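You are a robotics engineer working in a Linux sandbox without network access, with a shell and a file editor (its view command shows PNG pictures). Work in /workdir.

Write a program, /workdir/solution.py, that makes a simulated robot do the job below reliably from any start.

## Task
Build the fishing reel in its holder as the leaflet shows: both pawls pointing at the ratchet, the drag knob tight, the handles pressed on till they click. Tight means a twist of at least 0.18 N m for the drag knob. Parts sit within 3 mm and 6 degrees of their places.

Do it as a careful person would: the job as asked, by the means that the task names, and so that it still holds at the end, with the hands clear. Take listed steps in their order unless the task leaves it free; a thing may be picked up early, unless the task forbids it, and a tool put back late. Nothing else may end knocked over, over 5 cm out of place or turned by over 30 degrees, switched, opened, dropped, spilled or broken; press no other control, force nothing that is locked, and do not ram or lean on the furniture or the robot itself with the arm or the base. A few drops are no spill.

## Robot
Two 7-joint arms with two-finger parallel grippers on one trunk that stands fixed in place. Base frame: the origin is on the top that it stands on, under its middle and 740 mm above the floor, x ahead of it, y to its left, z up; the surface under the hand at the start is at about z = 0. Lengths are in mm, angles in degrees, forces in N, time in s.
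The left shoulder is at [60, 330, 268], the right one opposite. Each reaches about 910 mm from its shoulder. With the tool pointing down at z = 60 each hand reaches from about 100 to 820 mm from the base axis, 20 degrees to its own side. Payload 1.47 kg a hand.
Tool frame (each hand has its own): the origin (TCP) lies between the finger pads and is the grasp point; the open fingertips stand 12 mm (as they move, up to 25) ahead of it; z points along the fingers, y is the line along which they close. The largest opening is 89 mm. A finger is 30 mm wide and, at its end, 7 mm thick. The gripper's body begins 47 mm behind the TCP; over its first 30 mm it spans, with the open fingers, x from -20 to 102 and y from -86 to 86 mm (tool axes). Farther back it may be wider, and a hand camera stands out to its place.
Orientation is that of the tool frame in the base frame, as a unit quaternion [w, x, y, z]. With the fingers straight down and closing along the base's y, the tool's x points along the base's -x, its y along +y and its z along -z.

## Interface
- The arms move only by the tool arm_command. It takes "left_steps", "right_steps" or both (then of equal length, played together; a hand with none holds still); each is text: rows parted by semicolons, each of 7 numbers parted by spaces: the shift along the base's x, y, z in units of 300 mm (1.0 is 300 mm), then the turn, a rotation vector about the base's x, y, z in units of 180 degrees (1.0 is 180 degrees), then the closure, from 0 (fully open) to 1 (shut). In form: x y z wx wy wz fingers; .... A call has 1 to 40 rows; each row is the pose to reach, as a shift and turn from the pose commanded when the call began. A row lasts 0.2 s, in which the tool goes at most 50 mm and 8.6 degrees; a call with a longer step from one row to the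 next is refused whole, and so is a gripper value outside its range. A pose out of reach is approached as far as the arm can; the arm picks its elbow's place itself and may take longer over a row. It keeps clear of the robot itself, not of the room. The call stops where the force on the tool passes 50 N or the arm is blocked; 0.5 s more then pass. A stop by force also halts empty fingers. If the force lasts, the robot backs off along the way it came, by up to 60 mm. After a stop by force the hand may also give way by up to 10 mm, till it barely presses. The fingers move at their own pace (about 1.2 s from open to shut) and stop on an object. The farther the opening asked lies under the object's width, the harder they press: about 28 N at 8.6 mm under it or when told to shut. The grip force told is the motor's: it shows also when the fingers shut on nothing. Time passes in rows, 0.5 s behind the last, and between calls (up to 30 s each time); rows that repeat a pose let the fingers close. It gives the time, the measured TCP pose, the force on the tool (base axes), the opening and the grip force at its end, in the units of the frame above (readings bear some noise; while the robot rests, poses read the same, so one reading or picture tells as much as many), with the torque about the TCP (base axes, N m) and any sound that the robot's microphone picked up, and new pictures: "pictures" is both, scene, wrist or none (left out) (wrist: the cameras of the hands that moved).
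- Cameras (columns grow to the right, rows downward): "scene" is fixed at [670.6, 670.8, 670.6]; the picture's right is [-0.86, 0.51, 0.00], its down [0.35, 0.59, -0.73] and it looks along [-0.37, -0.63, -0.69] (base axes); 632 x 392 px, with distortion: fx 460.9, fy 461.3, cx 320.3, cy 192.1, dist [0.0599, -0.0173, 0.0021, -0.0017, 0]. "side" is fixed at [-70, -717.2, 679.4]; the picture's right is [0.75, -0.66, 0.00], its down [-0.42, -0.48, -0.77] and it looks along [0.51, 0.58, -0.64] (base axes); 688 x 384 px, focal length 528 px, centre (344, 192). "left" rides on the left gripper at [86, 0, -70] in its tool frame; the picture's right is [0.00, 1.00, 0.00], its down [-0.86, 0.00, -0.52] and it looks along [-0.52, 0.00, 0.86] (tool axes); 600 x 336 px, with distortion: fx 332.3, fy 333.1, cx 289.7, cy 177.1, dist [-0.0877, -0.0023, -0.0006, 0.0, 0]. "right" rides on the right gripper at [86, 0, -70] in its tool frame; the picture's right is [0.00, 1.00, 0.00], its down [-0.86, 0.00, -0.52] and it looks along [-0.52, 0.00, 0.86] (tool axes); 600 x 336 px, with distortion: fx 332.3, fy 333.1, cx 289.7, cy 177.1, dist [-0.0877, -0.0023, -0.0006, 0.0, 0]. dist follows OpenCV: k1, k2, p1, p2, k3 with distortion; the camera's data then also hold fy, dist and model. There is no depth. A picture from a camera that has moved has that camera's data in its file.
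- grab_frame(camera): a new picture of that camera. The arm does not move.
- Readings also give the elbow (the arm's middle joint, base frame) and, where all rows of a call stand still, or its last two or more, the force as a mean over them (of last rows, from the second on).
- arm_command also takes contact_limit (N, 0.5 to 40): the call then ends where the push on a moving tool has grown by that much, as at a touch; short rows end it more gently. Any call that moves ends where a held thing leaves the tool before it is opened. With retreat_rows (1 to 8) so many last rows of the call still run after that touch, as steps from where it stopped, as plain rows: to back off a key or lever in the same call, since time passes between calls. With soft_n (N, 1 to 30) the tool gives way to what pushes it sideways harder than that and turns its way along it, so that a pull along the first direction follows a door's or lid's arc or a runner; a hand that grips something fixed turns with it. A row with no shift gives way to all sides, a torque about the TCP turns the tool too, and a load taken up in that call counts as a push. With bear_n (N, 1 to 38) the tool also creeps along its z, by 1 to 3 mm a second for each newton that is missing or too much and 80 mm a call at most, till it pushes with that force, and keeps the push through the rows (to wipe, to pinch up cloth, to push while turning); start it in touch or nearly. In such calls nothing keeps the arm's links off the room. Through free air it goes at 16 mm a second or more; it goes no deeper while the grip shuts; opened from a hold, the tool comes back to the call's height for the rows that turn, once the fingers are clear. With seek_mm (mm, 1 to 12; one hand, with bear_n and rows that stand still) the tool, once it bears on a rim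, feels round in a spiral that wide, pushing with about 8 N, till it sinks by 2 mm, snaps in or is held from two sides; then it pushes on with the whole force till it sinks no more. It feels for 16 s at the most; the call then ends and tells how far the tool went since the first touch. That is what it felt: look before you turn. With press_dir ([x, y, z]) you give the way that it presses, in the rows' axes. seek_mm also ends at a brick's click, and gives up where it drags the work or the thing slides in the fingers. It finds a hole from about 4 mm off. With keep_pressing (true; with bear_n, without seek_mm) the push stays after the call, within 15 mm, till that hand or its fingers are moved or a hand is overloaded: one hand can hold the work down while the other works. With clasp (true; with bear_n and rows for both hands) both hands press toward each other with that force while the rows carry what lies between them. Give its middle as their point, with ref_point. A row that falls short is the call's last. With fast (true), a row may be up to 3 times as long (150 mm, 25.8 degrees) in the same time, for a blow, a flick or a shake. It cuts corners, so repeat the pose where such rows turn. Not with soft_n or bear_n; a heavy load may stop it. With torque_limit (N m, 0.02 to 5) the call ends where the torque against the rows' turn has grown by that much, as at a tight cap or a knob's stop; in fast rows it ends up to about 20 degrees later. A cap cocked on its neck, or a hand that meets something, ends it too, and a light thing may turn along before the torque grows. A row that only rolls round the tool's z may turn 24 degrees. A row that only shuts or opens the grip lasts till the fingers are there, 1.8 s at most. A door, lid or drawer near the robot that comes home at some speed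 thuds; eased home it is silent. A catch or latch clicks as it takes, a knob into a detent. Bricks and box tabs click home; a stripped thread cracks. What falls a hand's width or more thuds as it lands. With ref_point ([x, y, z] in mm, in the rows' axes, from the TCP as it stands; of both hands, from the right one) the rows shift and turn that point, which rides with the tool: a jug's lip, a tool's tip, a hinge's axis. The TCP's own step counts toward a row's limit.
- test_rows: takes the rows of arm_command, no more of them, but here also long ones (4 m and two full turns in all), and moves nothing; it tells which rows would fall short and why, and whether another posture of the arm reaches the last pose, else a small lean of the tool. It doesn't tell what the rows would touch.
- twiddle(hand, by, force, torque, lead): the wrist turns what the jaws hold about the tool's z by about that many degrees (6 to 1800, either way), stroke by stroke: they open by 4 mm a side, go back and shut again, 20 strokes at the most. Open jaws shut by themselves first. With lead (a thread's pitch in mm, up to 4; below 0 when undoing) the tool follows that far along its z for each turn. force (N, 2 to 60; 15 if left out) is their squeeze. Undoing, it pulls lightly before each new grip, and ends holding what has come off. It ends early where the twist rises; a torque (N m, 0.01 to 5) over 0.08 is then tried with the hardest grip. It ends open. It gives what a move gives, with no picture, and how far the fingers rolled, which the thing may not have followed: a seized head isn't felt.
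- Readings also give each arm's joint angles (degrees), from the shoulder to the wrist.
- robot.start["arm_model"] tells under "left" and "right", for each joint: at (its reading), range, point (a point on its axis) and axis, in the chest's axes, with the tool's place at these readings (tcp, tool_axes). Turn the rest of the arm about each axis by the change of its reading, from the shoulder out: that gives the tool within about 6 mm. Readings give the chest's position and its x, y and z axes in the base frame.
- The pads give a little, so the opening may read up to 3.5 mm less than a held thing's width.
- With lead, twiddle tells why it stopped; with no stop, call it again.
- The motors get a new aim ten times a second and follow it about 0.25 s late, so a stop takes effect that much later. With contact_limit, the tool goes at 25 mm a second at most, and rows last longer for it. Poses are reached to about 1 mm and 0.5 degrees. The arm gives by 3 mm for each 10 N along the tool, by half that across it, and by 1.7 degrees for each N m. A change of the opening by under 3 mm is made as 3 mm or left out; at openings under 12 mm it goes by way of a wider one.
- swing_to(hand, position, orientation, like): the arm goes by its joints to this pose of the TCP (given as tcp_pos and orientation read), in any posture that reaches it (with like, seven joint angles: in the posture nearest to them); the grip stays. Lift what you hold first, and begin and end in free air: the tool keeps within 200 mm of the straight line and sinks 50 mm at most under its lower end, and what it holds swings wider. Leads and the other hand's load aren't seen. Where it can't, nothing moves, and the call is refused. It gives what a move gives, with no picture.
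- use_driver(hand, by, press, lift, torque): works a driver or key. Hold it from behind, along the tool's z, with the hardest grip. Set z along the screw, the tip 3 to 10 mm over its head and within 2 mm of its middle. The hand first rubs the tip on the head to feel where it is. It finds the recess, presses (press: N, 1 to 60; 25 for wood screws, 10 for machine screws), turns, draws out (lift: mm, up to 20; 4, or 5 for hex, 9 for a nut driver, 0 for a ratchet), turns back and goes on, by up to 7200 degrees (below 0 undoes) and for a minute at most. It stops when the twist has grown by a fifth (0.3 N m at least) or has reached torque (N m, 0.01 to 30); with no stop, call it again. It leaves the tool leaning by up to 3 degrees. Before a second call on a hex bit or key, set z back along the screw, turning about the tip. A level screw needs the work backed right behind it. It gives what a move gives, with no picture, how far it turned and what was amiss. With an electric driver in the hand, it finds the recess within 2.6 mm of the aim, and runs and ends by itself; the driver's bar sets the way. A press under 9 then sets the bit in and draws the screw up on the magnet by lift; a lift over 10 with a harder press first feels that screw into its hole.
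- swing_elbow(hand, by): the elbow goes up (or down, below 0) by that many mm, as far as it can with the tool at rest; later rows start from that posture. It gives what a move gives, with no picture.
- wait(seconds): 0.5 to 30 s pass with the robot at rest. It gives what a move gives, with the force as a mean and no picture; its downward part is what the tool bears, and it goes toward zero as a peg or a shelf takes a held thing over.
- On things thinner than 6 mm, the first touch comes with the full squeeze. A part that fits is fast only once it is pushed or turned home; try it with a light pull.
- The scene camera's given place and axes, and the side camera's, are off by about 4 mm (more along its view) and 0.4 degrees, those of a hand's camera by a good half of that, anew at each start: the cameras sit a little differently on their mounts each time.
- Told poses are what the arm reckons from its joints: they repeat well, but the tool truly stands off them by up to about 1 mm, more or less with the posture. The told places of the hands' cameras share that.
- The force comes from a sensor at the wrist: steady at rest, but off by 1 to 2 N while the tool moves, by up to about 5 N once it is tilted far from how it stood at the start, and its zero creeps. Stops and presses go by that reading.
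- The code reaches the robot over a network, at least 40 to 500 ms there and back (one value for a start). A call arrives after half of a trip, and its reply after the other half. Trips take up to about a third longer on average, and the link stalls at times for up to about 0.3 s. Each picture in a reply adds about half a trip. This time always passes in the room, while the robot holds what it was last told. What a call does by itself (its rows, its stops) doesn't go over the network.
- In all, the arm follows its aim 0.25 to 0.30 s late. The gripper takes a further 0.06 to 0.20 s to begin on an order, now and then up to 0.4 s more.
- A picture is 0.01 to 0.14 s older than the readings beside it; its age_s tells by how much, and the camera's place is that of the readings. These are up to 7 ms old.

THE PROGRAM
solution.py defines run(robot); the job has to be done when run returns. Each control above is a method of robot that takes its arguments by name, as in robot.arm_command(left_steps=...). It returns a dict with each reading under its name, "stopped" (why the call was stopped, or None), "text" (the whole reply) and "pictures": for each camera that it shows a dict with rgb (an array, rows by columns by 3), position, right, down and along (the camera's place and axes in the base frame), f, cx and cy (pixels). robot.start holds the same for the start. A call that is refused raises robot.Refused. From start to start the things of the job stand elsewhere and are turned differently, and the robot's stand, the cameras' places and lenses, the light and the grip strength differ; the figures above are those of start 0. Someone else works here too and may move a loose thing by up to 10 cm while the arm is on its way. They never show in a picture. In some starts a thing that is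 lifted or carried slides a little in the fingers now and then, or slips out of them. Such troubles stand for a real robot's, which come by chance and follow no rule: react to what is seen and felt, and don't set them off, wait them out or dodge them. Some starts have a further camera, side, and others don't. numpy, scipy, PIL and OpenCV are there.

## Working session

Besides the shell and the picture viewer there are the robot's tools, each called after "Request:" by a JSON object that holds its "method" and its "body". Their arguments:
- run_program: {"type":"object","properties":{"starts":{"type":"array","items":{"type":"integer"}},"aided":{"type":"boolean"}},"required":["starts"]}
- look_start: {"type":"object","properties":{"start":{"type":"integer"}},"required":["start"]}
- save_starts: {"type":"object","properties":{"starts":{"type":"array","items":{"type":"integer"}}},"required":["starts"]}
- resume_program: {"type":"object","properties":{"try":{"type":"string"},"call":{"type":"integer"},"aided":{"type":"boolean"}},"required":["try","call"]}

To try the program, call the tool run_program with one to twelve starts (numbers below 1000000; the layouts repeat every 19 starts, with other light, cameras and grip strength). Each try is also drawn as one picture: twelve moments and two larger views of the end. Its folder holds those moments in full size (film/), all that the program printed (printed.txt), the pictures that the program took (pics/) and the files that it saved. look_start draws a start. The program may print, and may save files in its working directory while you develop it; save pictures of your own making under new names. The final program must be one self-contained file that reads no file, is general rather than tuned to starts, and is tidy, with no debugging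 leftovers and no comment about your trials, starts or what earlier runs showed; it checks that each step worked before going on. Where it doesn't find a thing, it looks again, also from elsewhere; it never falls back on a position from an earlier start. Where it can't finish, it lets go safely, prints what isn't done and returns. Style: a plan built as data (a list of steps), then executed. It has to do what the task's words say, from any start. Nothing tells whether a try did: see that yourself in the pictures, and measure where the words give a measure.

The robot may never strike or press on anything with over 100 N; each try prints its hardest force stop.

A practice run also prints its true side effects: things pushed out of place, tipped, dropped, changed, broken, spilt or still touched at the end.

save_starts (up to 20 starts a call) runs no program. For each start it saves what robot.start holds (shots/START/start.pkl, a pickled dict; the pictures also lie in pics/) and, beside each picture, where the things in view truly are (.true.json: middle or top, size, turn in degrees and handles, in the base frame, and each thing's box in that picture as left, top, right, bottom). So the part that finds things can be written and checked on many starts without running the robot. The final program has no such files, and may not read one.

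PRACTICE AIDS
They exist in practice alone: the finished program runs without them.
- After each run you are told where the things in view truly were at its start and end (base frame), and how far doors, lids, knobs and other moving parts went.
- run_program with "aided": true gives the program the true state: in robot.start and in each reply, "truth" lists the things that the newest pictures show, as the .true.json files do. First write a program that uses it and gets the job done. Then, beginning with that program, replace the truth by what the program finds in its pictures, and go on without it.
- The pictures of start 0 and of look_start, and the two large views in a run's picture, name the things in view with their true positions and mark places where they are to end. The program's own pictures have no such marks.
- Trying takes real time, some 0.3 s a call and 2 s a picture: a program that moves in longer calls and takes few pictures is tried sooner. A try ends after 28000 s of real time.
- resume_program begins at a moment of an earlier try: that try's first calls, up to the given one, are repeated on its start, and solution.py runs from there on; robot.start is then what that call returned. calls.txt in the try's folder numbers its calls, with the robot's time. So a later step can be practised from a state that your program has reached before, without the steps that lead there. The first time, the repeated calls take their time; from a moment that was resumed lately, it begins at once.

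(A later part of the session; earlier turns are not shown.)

View /workdir/dev/a.png

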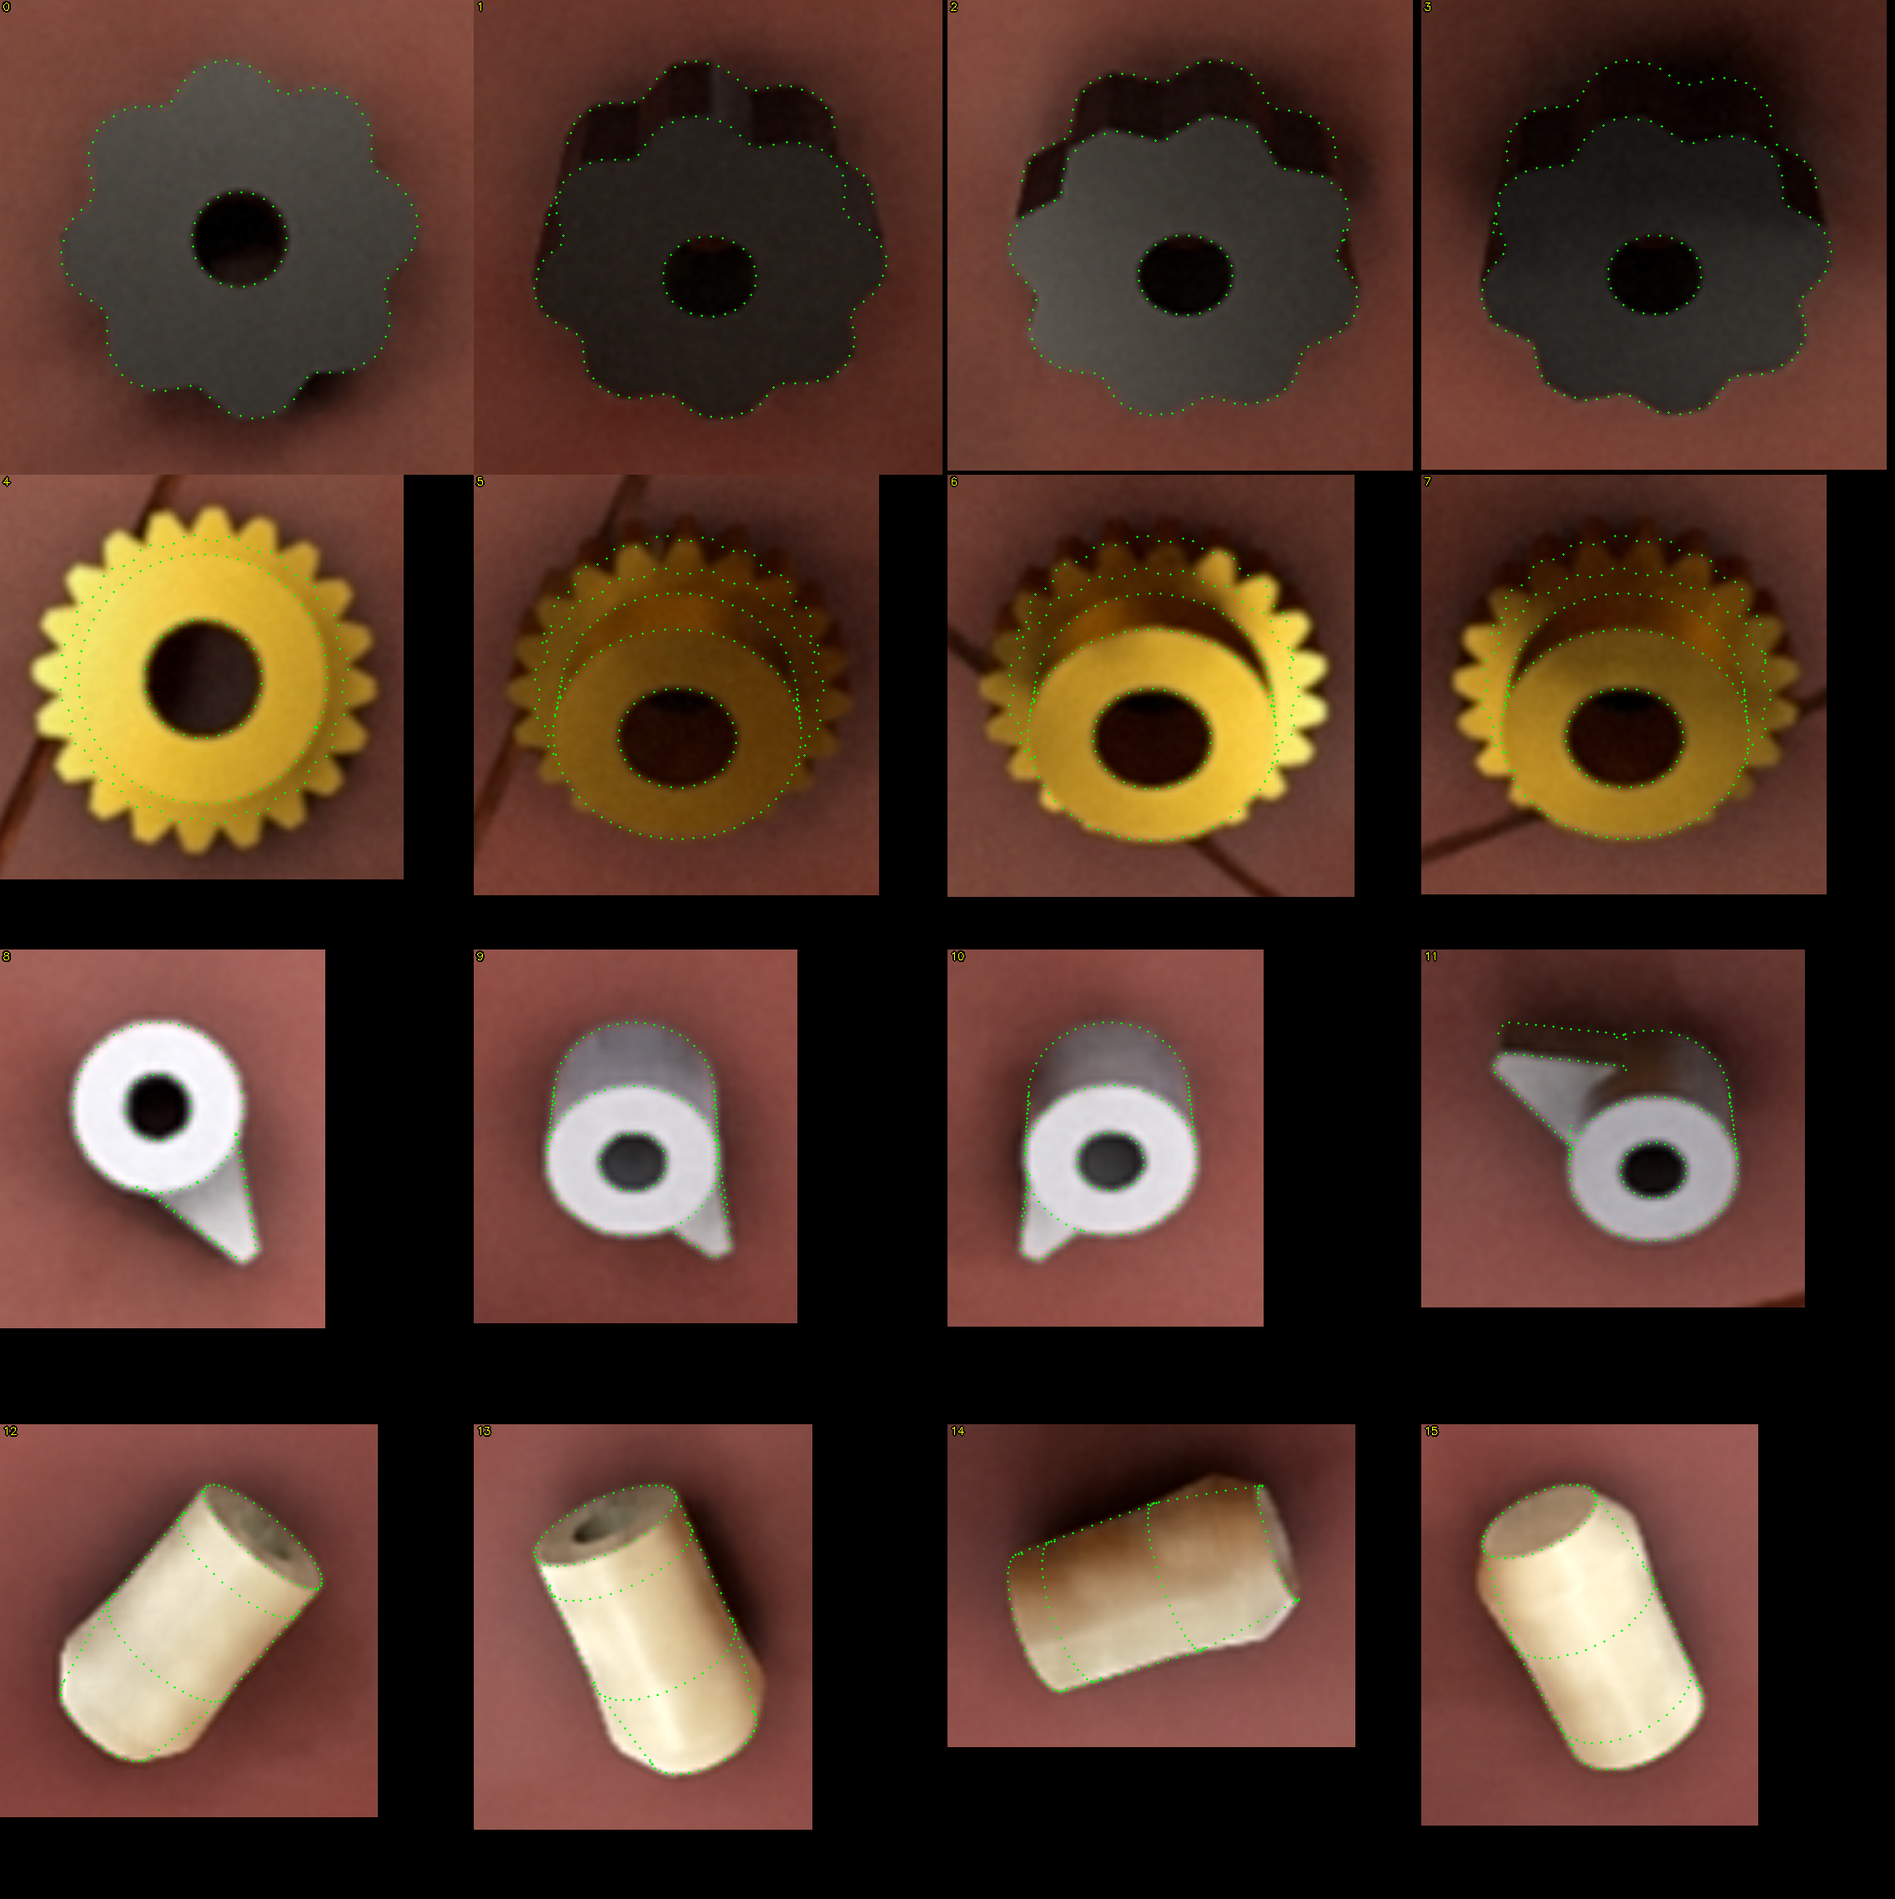

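View /workdir/dev/b.png

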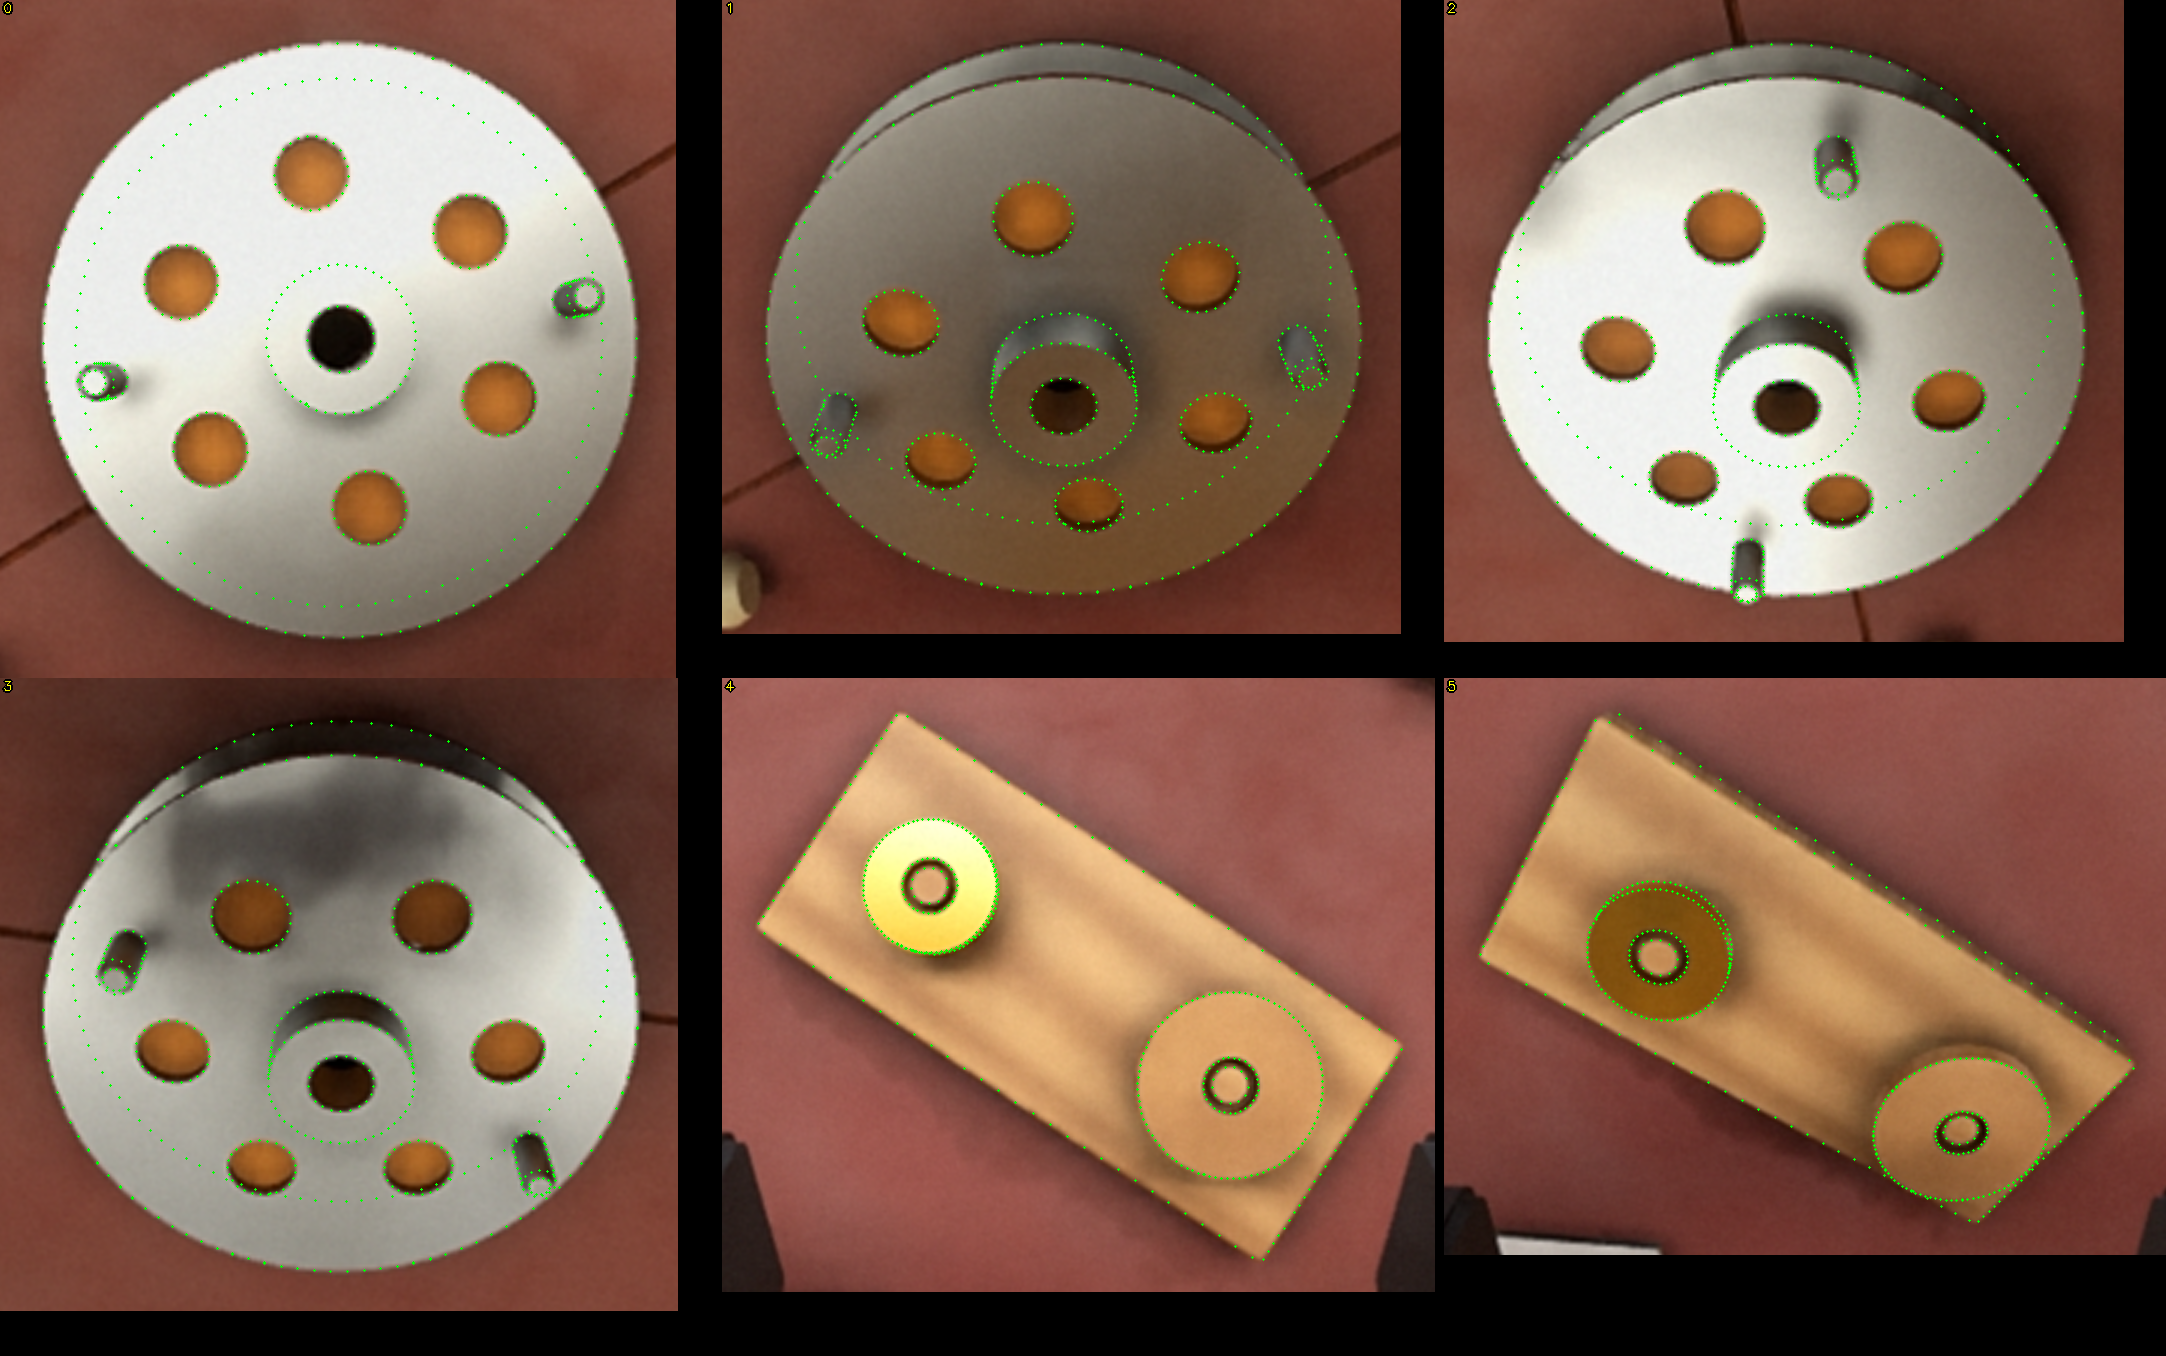

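```bash
cd /workdir && ls -la . dev runs && cat dev/lib1.py && cat dev/vis0.py
```

```text
.:
total 36
drwxr-xr-x  7 agent agent 4096 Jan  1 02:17 .
drwxr-xr-x 22 root  root  4096 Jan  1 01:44 ..
drwxr-xr-x  2 agent agent 4096 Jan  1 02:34 dev
drwxr-xr-x  2 agent agent 4096 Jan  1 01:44 pics
drwxr-xr-x  8 agent agent 4096 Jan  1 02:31 runs
drwxr-xr-x 21 agent agent 4096 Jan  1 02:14 shots
-rw-r--r--  1 agent agent 5142 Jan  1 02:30 solution.py
drwxr-xr-x  3 agent agent 4096 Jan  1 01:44 start0

dev:
total 5292
drwxr-xr-x 2 agent agent    4096 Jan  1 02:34 .
drwxr-xr-x 7 agent agent    4096 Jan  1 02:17 ..
-rw-r--r-- 1 agent agent     534 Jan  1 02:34 M.pkl
-rw-r--r-- 1 agent agent 2861817 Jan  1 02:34 a.png
-rw-r--r-- 1 agent agent 2389559 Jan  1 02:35 b.png
-rw-r--r-- 1 agent agent  110537 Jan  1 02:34 c.png
-rw-r--r-- 1 agent agent    1403 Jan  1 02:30 e1.py
-rw-r--r-- 1 agent agent    2070 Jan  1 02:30 geo1.py
-rw-r--r-- 1 agent agent     838 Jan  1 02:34 geo2.py
-rw-r--r-- 1 agent agent    1530 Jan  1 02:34 geo3.py
-rw-r--r-- 1 agent agent    3296 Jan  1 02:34 geo4.py
-rw-r--r-- 1 agent agent    2052 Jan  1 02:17 lib0.py
-rw-r--r-- 1 agent agent    3739 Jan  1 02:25 lib1.py
-rw-r--r-- 1 agent agent     840 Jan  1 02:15 mont.py
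-rw-r--r-- 1 agent agent    7749 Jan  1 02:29 vis0.py

runs:
total 32
drwxr-xr-x 8 agent agent 4096 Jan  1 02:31 .
drwxr-xr-x 7 agent agent 4096 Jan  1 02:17 ..
drwxr-xr-x 3 agent agent 4096 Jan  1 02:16 002_start9
drwxr-xr-x 4 agent agent 4096 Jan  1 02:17 003_start0
drwxr-xr-x 4 agent agent 4096 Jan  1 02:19 004_start0
drwxr-xr-x 4 agent agent 4096 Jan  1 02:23 005_start0
drwxr-xr-x 4 agent agent 4096 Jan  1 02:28 006_start4
drwxr-xr-x 4 agent agent 4096 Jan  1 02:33 007_start3
import numpy as np, cv2, json, pickle, time
from scipy.spatial.transform import Rotation as Rot
def quat2R(q): return Rot.from_quat([q[1],q[2],q[3],q[0]])
def R2quat(R):
    q=R.as_quat(); return [float(q[3]),float(q[0]),float(q[1]),float(q[2])]
def wrap(a): return (a+180)%360-180
def tool(head=0,lean=0):
    """head: direction from TCP to camera; lean>0: wrist leans to the camera side"""
    return Rot.from_euler('z',head,degrees=True)*Rot.from_euler('y',lean,degrees=True)*Rot.from_euler('x',180,degrees=True)
BASE={'left':np.array([60,330.]),'right':np.array([60,-330.])}
CAM=np.array([86.,0,-70]);ALONG=np.array([-0.5171,0,0.8559])
SHOTS=[]
class Arm:
    def __init__(s,robot,side,st):
        s.robot=robot;s.side=side;s.st=st;s.grip=0.0;s.base=BASE[side]
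    @property
    def p(s): return np.array(s.st['r'][s.side+'_tcp_pos'],float)
    @property
    def R(s): return quat2R(s.st['r'][s.side+'_orientation'])
    def rd(s,k): return s.st['r'][s.side+'_'+k]
    def rows(s,rows,**kw):
        t=';'.join(' '.join('%.6f'%v for v in [*(np.array(d)/300),*(np.array(w)/180),g]) for d,w,g in rows)
        r=s.robot.arm_command(**{s.side+'_steps':t},**kw); s.st['r']=r; s.grip=rows[-1][2]
        return r
    def move(s,p=None,R=None,grip=None,step=45,astep=8,hold=0,**kw):
        d=np.zeros(3) if p is None else np.array(p,float)-s.p
        w=np.zeros(3) if R is None else (R*s.R.inv()).as_rotvec(degrees=True)
        g=s.grip if grip is None else grip
        n=int(max(1,np.ceil(np.linalg.norm(d)/step),np.ceil(np.linalg.norm(w)/astep)))
        return s.rows([(d*k/n,w*k/n,g) for k in range(1,n+1)]+[(d,w,g)]*hold,**kw)
    def azim(s,p): return np.degrees(np.arctan2(p[1]-s.base[1],p[0]-s.base[0]))
    def state(s):
        p=s.p;M=s.R.as_matrix()
        head=np.degrees(np.arctan2(-M[0,1],M[1,1]))+180
        lean=np.degrees(np.arctan2(-M[2,0],-M[2,2]))
        j7=s.rd('joint angles')[6]*(1 if s.side=='left' else -1)
        a=j7+wrap(head-s.azim(p)-j7)
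        return np.array([s.azim(p),np.linalg.norm(p[:2]-s.base),p[2],a,lean])
    def pose(s,v):
        return np.array([*(s.base+v[1]*np.array([np.cos(np.radians(v[0])),np.sin(np.radians(v[0]))])),v[2]]),tool(v[0]+v[3],v[4])
    def travel(s,p,head,lean=0,**kw):
        p=np.array(p,float)
        v0=s.state();v1=np.array([s.azim(p),np.linalg.norm(p[:2]-s.base),p[2],wrap(head-s.azim(p)),lean])
        n=1
        while True:
            P=[(s.p,s.R)]+[s.pose(v0+(v1-v0)*k/n) for k in range(1,n+1)]
            if all(np.linalg.norm(a[0]-b[0])<45 and np.degrees((a[1]*b[1].inv()).magnitude())<8 for a,b in zip(P,P[1:])): break
            n+=1
        P=P[1:]
        while P:
            c,P=P[:20],P[20:]
            r=s.rows([(q-s.p,(R*s.R.inv()).as_rotvec(degrees=True),s.grip) for q,R in c]+([] if P else [(c[-1][0]-s.p,(c[-1][1]*s.R.inv()).as_rotvec(degrees=True),s.grip)]),**kw)
        return r
    def look(s,tag=''):
        r=s.robot.grab_frame(camera=s.side)
        SHOTS.append(dict(tag=tag,side=s.side,pic=r['pictures'][s.side],p=s.p,q=s.rd('orientation'),w=s.rd('width'),J=s.rd('joint angles'),truth=r.get('truth')))
        return r
    def say(s,tag=''):
        r=s.st['r']
        print(tag,'t',r['clock'],s.side,'p',s.p,'q',s.rd('orientation'),'F',s.rd('ft_force'),'T',s.rd('wrist_torque'),'w',s.rd('width'),'gf',s.rd('grip_force'),'J',s.rd('joint angles'),'stop',(r['stopped'] or '')[:60])
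def view(arm,target,dist,a=0,lean=0,tag=''):
    head=arm.azim(target)+a
    R=tool(head,lean)
    p=np.array(target,float)-R.apply(CAM+ALONG*dist)
    arm.travel(p,head,lean); arm.say('view '+tag)
    return arm.look(tag)
def truth(r,name): return [t for t in r['truth'] if t['name']==name]
def dump(): pickle.dump(SHOTS,open('shots.pkl','wb'))
import numpy as np, cv2
from scipy.spatial.transform import Rotation as Rot
from scipy.ndimage import gaussian_filter1d
def pose(xyz=(0,0,0),R=None):
    T=np.eye(4);T[:3,3]=xyz
    if R is not None:T[:3,:3]=R
    return T
def rotv(v): return Rot.from_rotvec(v,degrees=True).as_matrix()
def apply(T,P): return P@T[:3,:3].T+T[:3,3]
inv=np.linalg.inv
class View:
    def __init__(s,pic,mount=np.eye(4)):
        s.rgb=pic['rgb'];s.img=pic['rgb'].astype(np.float32)
        R=Rot.from_matrix(np.c_[pic['right'],pic['down'],pic['along']]).as_matrix()
        s.told=pose(pic['position'],R);s.T=s.told@mount
        s.f=np.array([pic['f'],pic.get('fy',pic['f'])]);s.c=np.array([pic['cx'],pic['cy']]);s.dist=np.array(pic.get('dist',[0]*5),float)
    def project(s,P,T=None):
        T=s.T if T is None else T
        Q=(P-T[:3,3])@T[:3,:3]
        z=np.maximum(Q[...,2],1e-3);x=Q[...,0]/z;y=Q[...,1]/z
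        r2=np.minimum(x*x+y*y,2.0);k1,k2,p1,p2,k3=s.dist
        g=1+r2*(k1+r2*(k2+r2*k3))
        return np.stack([x*g+2*p1*x*y+p2*(r2+2*x*x),y*g+p1*(r2+2*y*y)+2*p2*x*y],-1)*s.f+s.c
    def sample(s,uv,img=None):
        uv=uv.astype(np.float32)
        return cv2.remap(s.img if img is None else img,uv[...,0],uv[...,1],cv2.INTER_LINEAR,borderMode=cv2.BORDER_REPLICATE)
    def ortho(s,c,z,half,res,yaw=0):
        g=np.arange(-half,half+1e-6,res);X,Y=np.meshgrid(g,-g)
        P=apply(pose([c[0],c[1],z],rotv([0,0,yaw])),np.stack([X,Y,0*X],-1))
        uv=s.project(P).astype(np.float32)
        return cv2.remap(s.rgb,uv[...,0],uv[...,1],cv2.INTER_CUBIC)
def ring(cx,cy,r,z,step):
    n=int(np.clip(round(6.283*round(r)/step),12,96));a=(np.arange(n)+.5)*2*np.pi/n
    return np.c_[cx+r*np.cos(a),cy+r*np.sin(a),np.full(n,z)],np.c_[-np.sin(a),np.cos(a),0*a]
def line(a,b,step):
    a=np.array(a,float);b=np.array(b,float);L=np.linalg.norm(b-a);n=int(np.clip(round(round(L)/step),1,30))
    t=(np.arange(n)+.5)/n
    return a+t[:,None]*(b-a),np.tile((b-a)/L,(n,1))
class Shape:
    def __init__(s,lathes=(),prisms=(),rings=(),lines=(),step=1.5):
        s.lathes=[(x,y,np.array(p,float)) for x,y,p in lathes];s.prisms=[(np.array(p,float),a,b) for p,a,b in prisms];s.rings=rings;s.lines=lines;s.step=step
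    def edges(s,eye):
        E=[ring(*r,s.step) for r in s.rings]+[line(a,b,s.step) for a,b in s.lines]
        for x,y,p in s.lathes:
            E+=[ring(x,y,r,z,s.step) for r,z in p]
            d=np.hypot(eye[0]-x,eye[1]-y);az=np.arctan2(eye[1]-y,eye[0]-x)
            for (r0,z0),(r1,z1) in zip(p,p[1:]):
                if round(z1-z0)<2: continue
                c=np.clip((r0+(r1-r0)/(z1-z0)*(eye[2]-z0))/d,-1,1)
                for a in (az+np.arccos(c),az-np.arccos(c)):
                    E.append(line([x+r0*np.cos(a),y+r0*np.sin(a),z0],[x+r1*np.cos(a),y+r1*np.sin(a),z1],s.step))
        for p,z0,z1 in s.prisms:
            for a,b in zip(p,np.roll(p,-1,0)):
                E+=[line([*a,z],[*b,z],s.step) for z in (z0,z1)]
        return np.vstack([e[0] for e in E]),np.vstack([e[1] for e in E])
    def inside(s,P,m=0.25):
        o=np.zeros(P.shape[:-1],bool);z=P[...,2]
        for x,y,p in s.lathes:
            o|=(z>p[0,1]-m)&(z<p[-1,1]-m)&(np.hypot(P[...,0]-x,P[...,1]-y)<np.interp(z+m,p[:,1],p[:,0])-m)
        for p,z0,z1 in s.prisms:
            k=(z>z0-m)&(z<z1-m)&(np.abs(P[...,:2]-(p.max(0)+p.min(0))/2)<(p.max(0)-p.min(0))/2).all(-1)
            lo=p.min(0)-1;im=np.zeros(tuple(np.ceil((p.max(0)-lo+1)*8).astype(int)[::-1]),np.uint8)
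            cv2.fillPoly(im,[np.round((p-lo)*8).astype(np.int32)],1);im=cv2.erode(im,np.ones((5,5)))
            ij=np.round((P[k][:,:2]-lo)*8).astype(int);k[k]=im[ij[:,1],ij[:,0]]>0;o|=k
        return o
MARCH=np.r_[np.arange(0.8,20,0.6),np.arange(20,130,2.0)]
def visible(view,P,things):
    d=view.T[:3,3]-P;d/=np.linalg.norm(d,axis=1)[:,None]
    Q=P[:,None]+d[:,None]*MARCH[None,:,None];ok=np.ones(len(P),bool)
    for sh,T in things: ok&=~sh.inside(apply(inv(T),Q)).any(1)
    uv=view.project(P);h,w=view.img.shape[:2]
    return ok&(uv[:,0]>3)&(uv[:,0]<w-4)&(uv[:,1]>3)&(uv[:,1]<h-4)
def find_edges(view,P,Tn,reach):
    uv=view.project(P);t=view.project(P+0.1*Tn)-uv;t/=np.linalg.norm(t,axis=1)[:,None]+1e-9
    n=np.c_[-t[:,1],t[:,0]];s=np.arange(-reach-2,reach+2.01,0.5)
    prof=sum(view.sample(uv[:,None]+s[None,:,None]*n[:,None]+k*t[:,None]) for k in (-1,0,1))/3
    g=np.linalg.norm(gaussian_filter1d(prof,1.3,axis=1,order=1,mode='nearest'),axis=2)*2
    pk=np.zeros_like(g);pk[:,1:-1]=np.where((g[:,1:-1]>=g[:,:-2])&(g[:,1:-1]>g[:,2:]),g[:,1:-1],0)
    pk[:,np.abs(s)>reach]=0
    i=np.clip(np.argmax(np.sqrt(pk)*np.exp(-0.5*(s/(0.6*reach))**2),1),1,len(s)-2);k=np.arange(len(P))
    a,b,c=g[k,i-1],g[k,i],g[k,i+1]
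    off=s[i]+0.5*np.clip(0.5*(a-c)/np.minimum(a-2*b+c,-1e-6),-1,1)
    return uv+off[:,None]*n,n,pk[k,i]
def draw(view,things,occl=(),scale=4,pad=14,crop=True):
    im=cv2.resize(view.rgb[...,::-1],None,fx=scale,fy=scale,interpolation=cv2.INTER_CUBIC);U=[]
    for sh,T in things:
        P,_=sh.edges(apply(inv(T),view.T[:3,3]));P=apply(T,P);P=P[visible(view,P,list(things)+list(occl))]
        uv=view.project(P);U.append(uv)
        for u in uv: cv2.circle(im,tuple(np.round((u+.5)*scale-.5).astype(int)),1,(0,255,0),-1)
    U=np.vstack(U)
    if not crop or not len(U): return im
    lo=np.maximum((U.min(0)-pad)*scale,0).astype(int);hi=((U.max(0)+pad)*scale).astype(int)
    return im[lo[1]:hi[1],lo[0]:hi[0]]
def bundle(pics,build,par,sig,mount=None,reaches=(8,5,3,2,2,1.5,1.5),verbose=True,viewsig=0):
    """par: dict of numbers; build(par)->[(shape,T)]; m0..m5 camera mount"""
    par=dict(par);sig=dict(sig)
    for i in range(6):
        par.setdefault('m%d'%i,0 if mount is None else mount[i])
        if mount is None: sig.setdefault('m%d'%i,2.5 if i<3 else 0.25)
    if viewsig:
        for j in range(len(pics)):
            for c in 'xyz': par['v%d%s'%(j,c)]=0;sig['v%d%s'%(j,c)]=viewsig
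    keys=list(sig);x0=np.array([par[k] for k in keys],float);x=x0.copy();S=np.array([sig[k] for k in keys],float)
    V=[View(p) for p in pics]
    def setup(x):
        q=dict(par);q.update(zip(keys,x));M=pose([q['m0'],q['m1'],q['m2']],rotv([q['m3'],q['m4'],q['m5']]))
        for j,v in enumerate(V): v.T=pose([q.get('v%d%s'%(j,c),0) for c in 'xyz'])@v.told@M
        return q,build(q)
    def pts(v,th):
        E=[(sh.edges(apply(inv(T),v.T[:3,3])),T) for sh,T in th]
        return np.vstack([apply(T,e[0]) for e,T in E]),np.vstack([e[1]@T[:3,:3].T for e,T in E])
    for reach in reaches:
        q,th=setup(x);obs=[]
        for v in V:
            P,Tn=pts(v,th);k=visible(v,P,th);u,n,g=find_edges(v,P[k],Tn[k],reach);obs.append((k,u,n,g))
        def res(x):
            q,th=setup(x);return np.concatenate([((v.project(pts(v,th)[0][k])-u)*n).sum(1) for v,(k,u,n,g) in zip(V,obs)])
        r=res(x);g=np.concatenate([o[3] for o in obs]);J=[]
        for i in range(len(x)):
            try: J.append((res(x+1e-4*np.eye(len(x))[i])-r)/1e-4)
            except IndexError: J.append(-(res(x-1e-4*np.eye(len(x))[i])-r)/1e-4)
        J=np.array(J).T;dx=np.zeros(len(x))
        for it in range(8):
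            e=r+J@dx;w=np.clip((g-3)/12,0,1)/(1+(e/(0.2*reach))**2)
            H=J.T@(J*w[:,None])+np.diag(1/S**2);dx=np.linalg.solve(H,-J.T@(w*r)-(x-x0)/S**2)
        x=x+dx
    q,th=setup(x);sd=np.sqrt(np.diag(inv(H)))
    if verbose:
        print('n',len(r),'inl',np.mean((np.abs(e)<.7)&(g>5)).round(2),'med',np.median(np.abs(e[g>8])).round(3))
        print('  '+', '.join('%s %.2f(%.2f)'%(k,a,b) for k,a,b in zip(keys,x,sd) if k[0]!='v' or verbose>1))
    return q,V,th
def box(x0,x1,y0,y1): return [(x0,y0),(x1,y0),(x1,y1),(x0,y1)]
def place(q,pre=''): return pose([q[pre+'x'],q[pre+'y'],q.get(pre+'z',0)],rotv([0,0,q.get(pre+'yaw',0)]))
```

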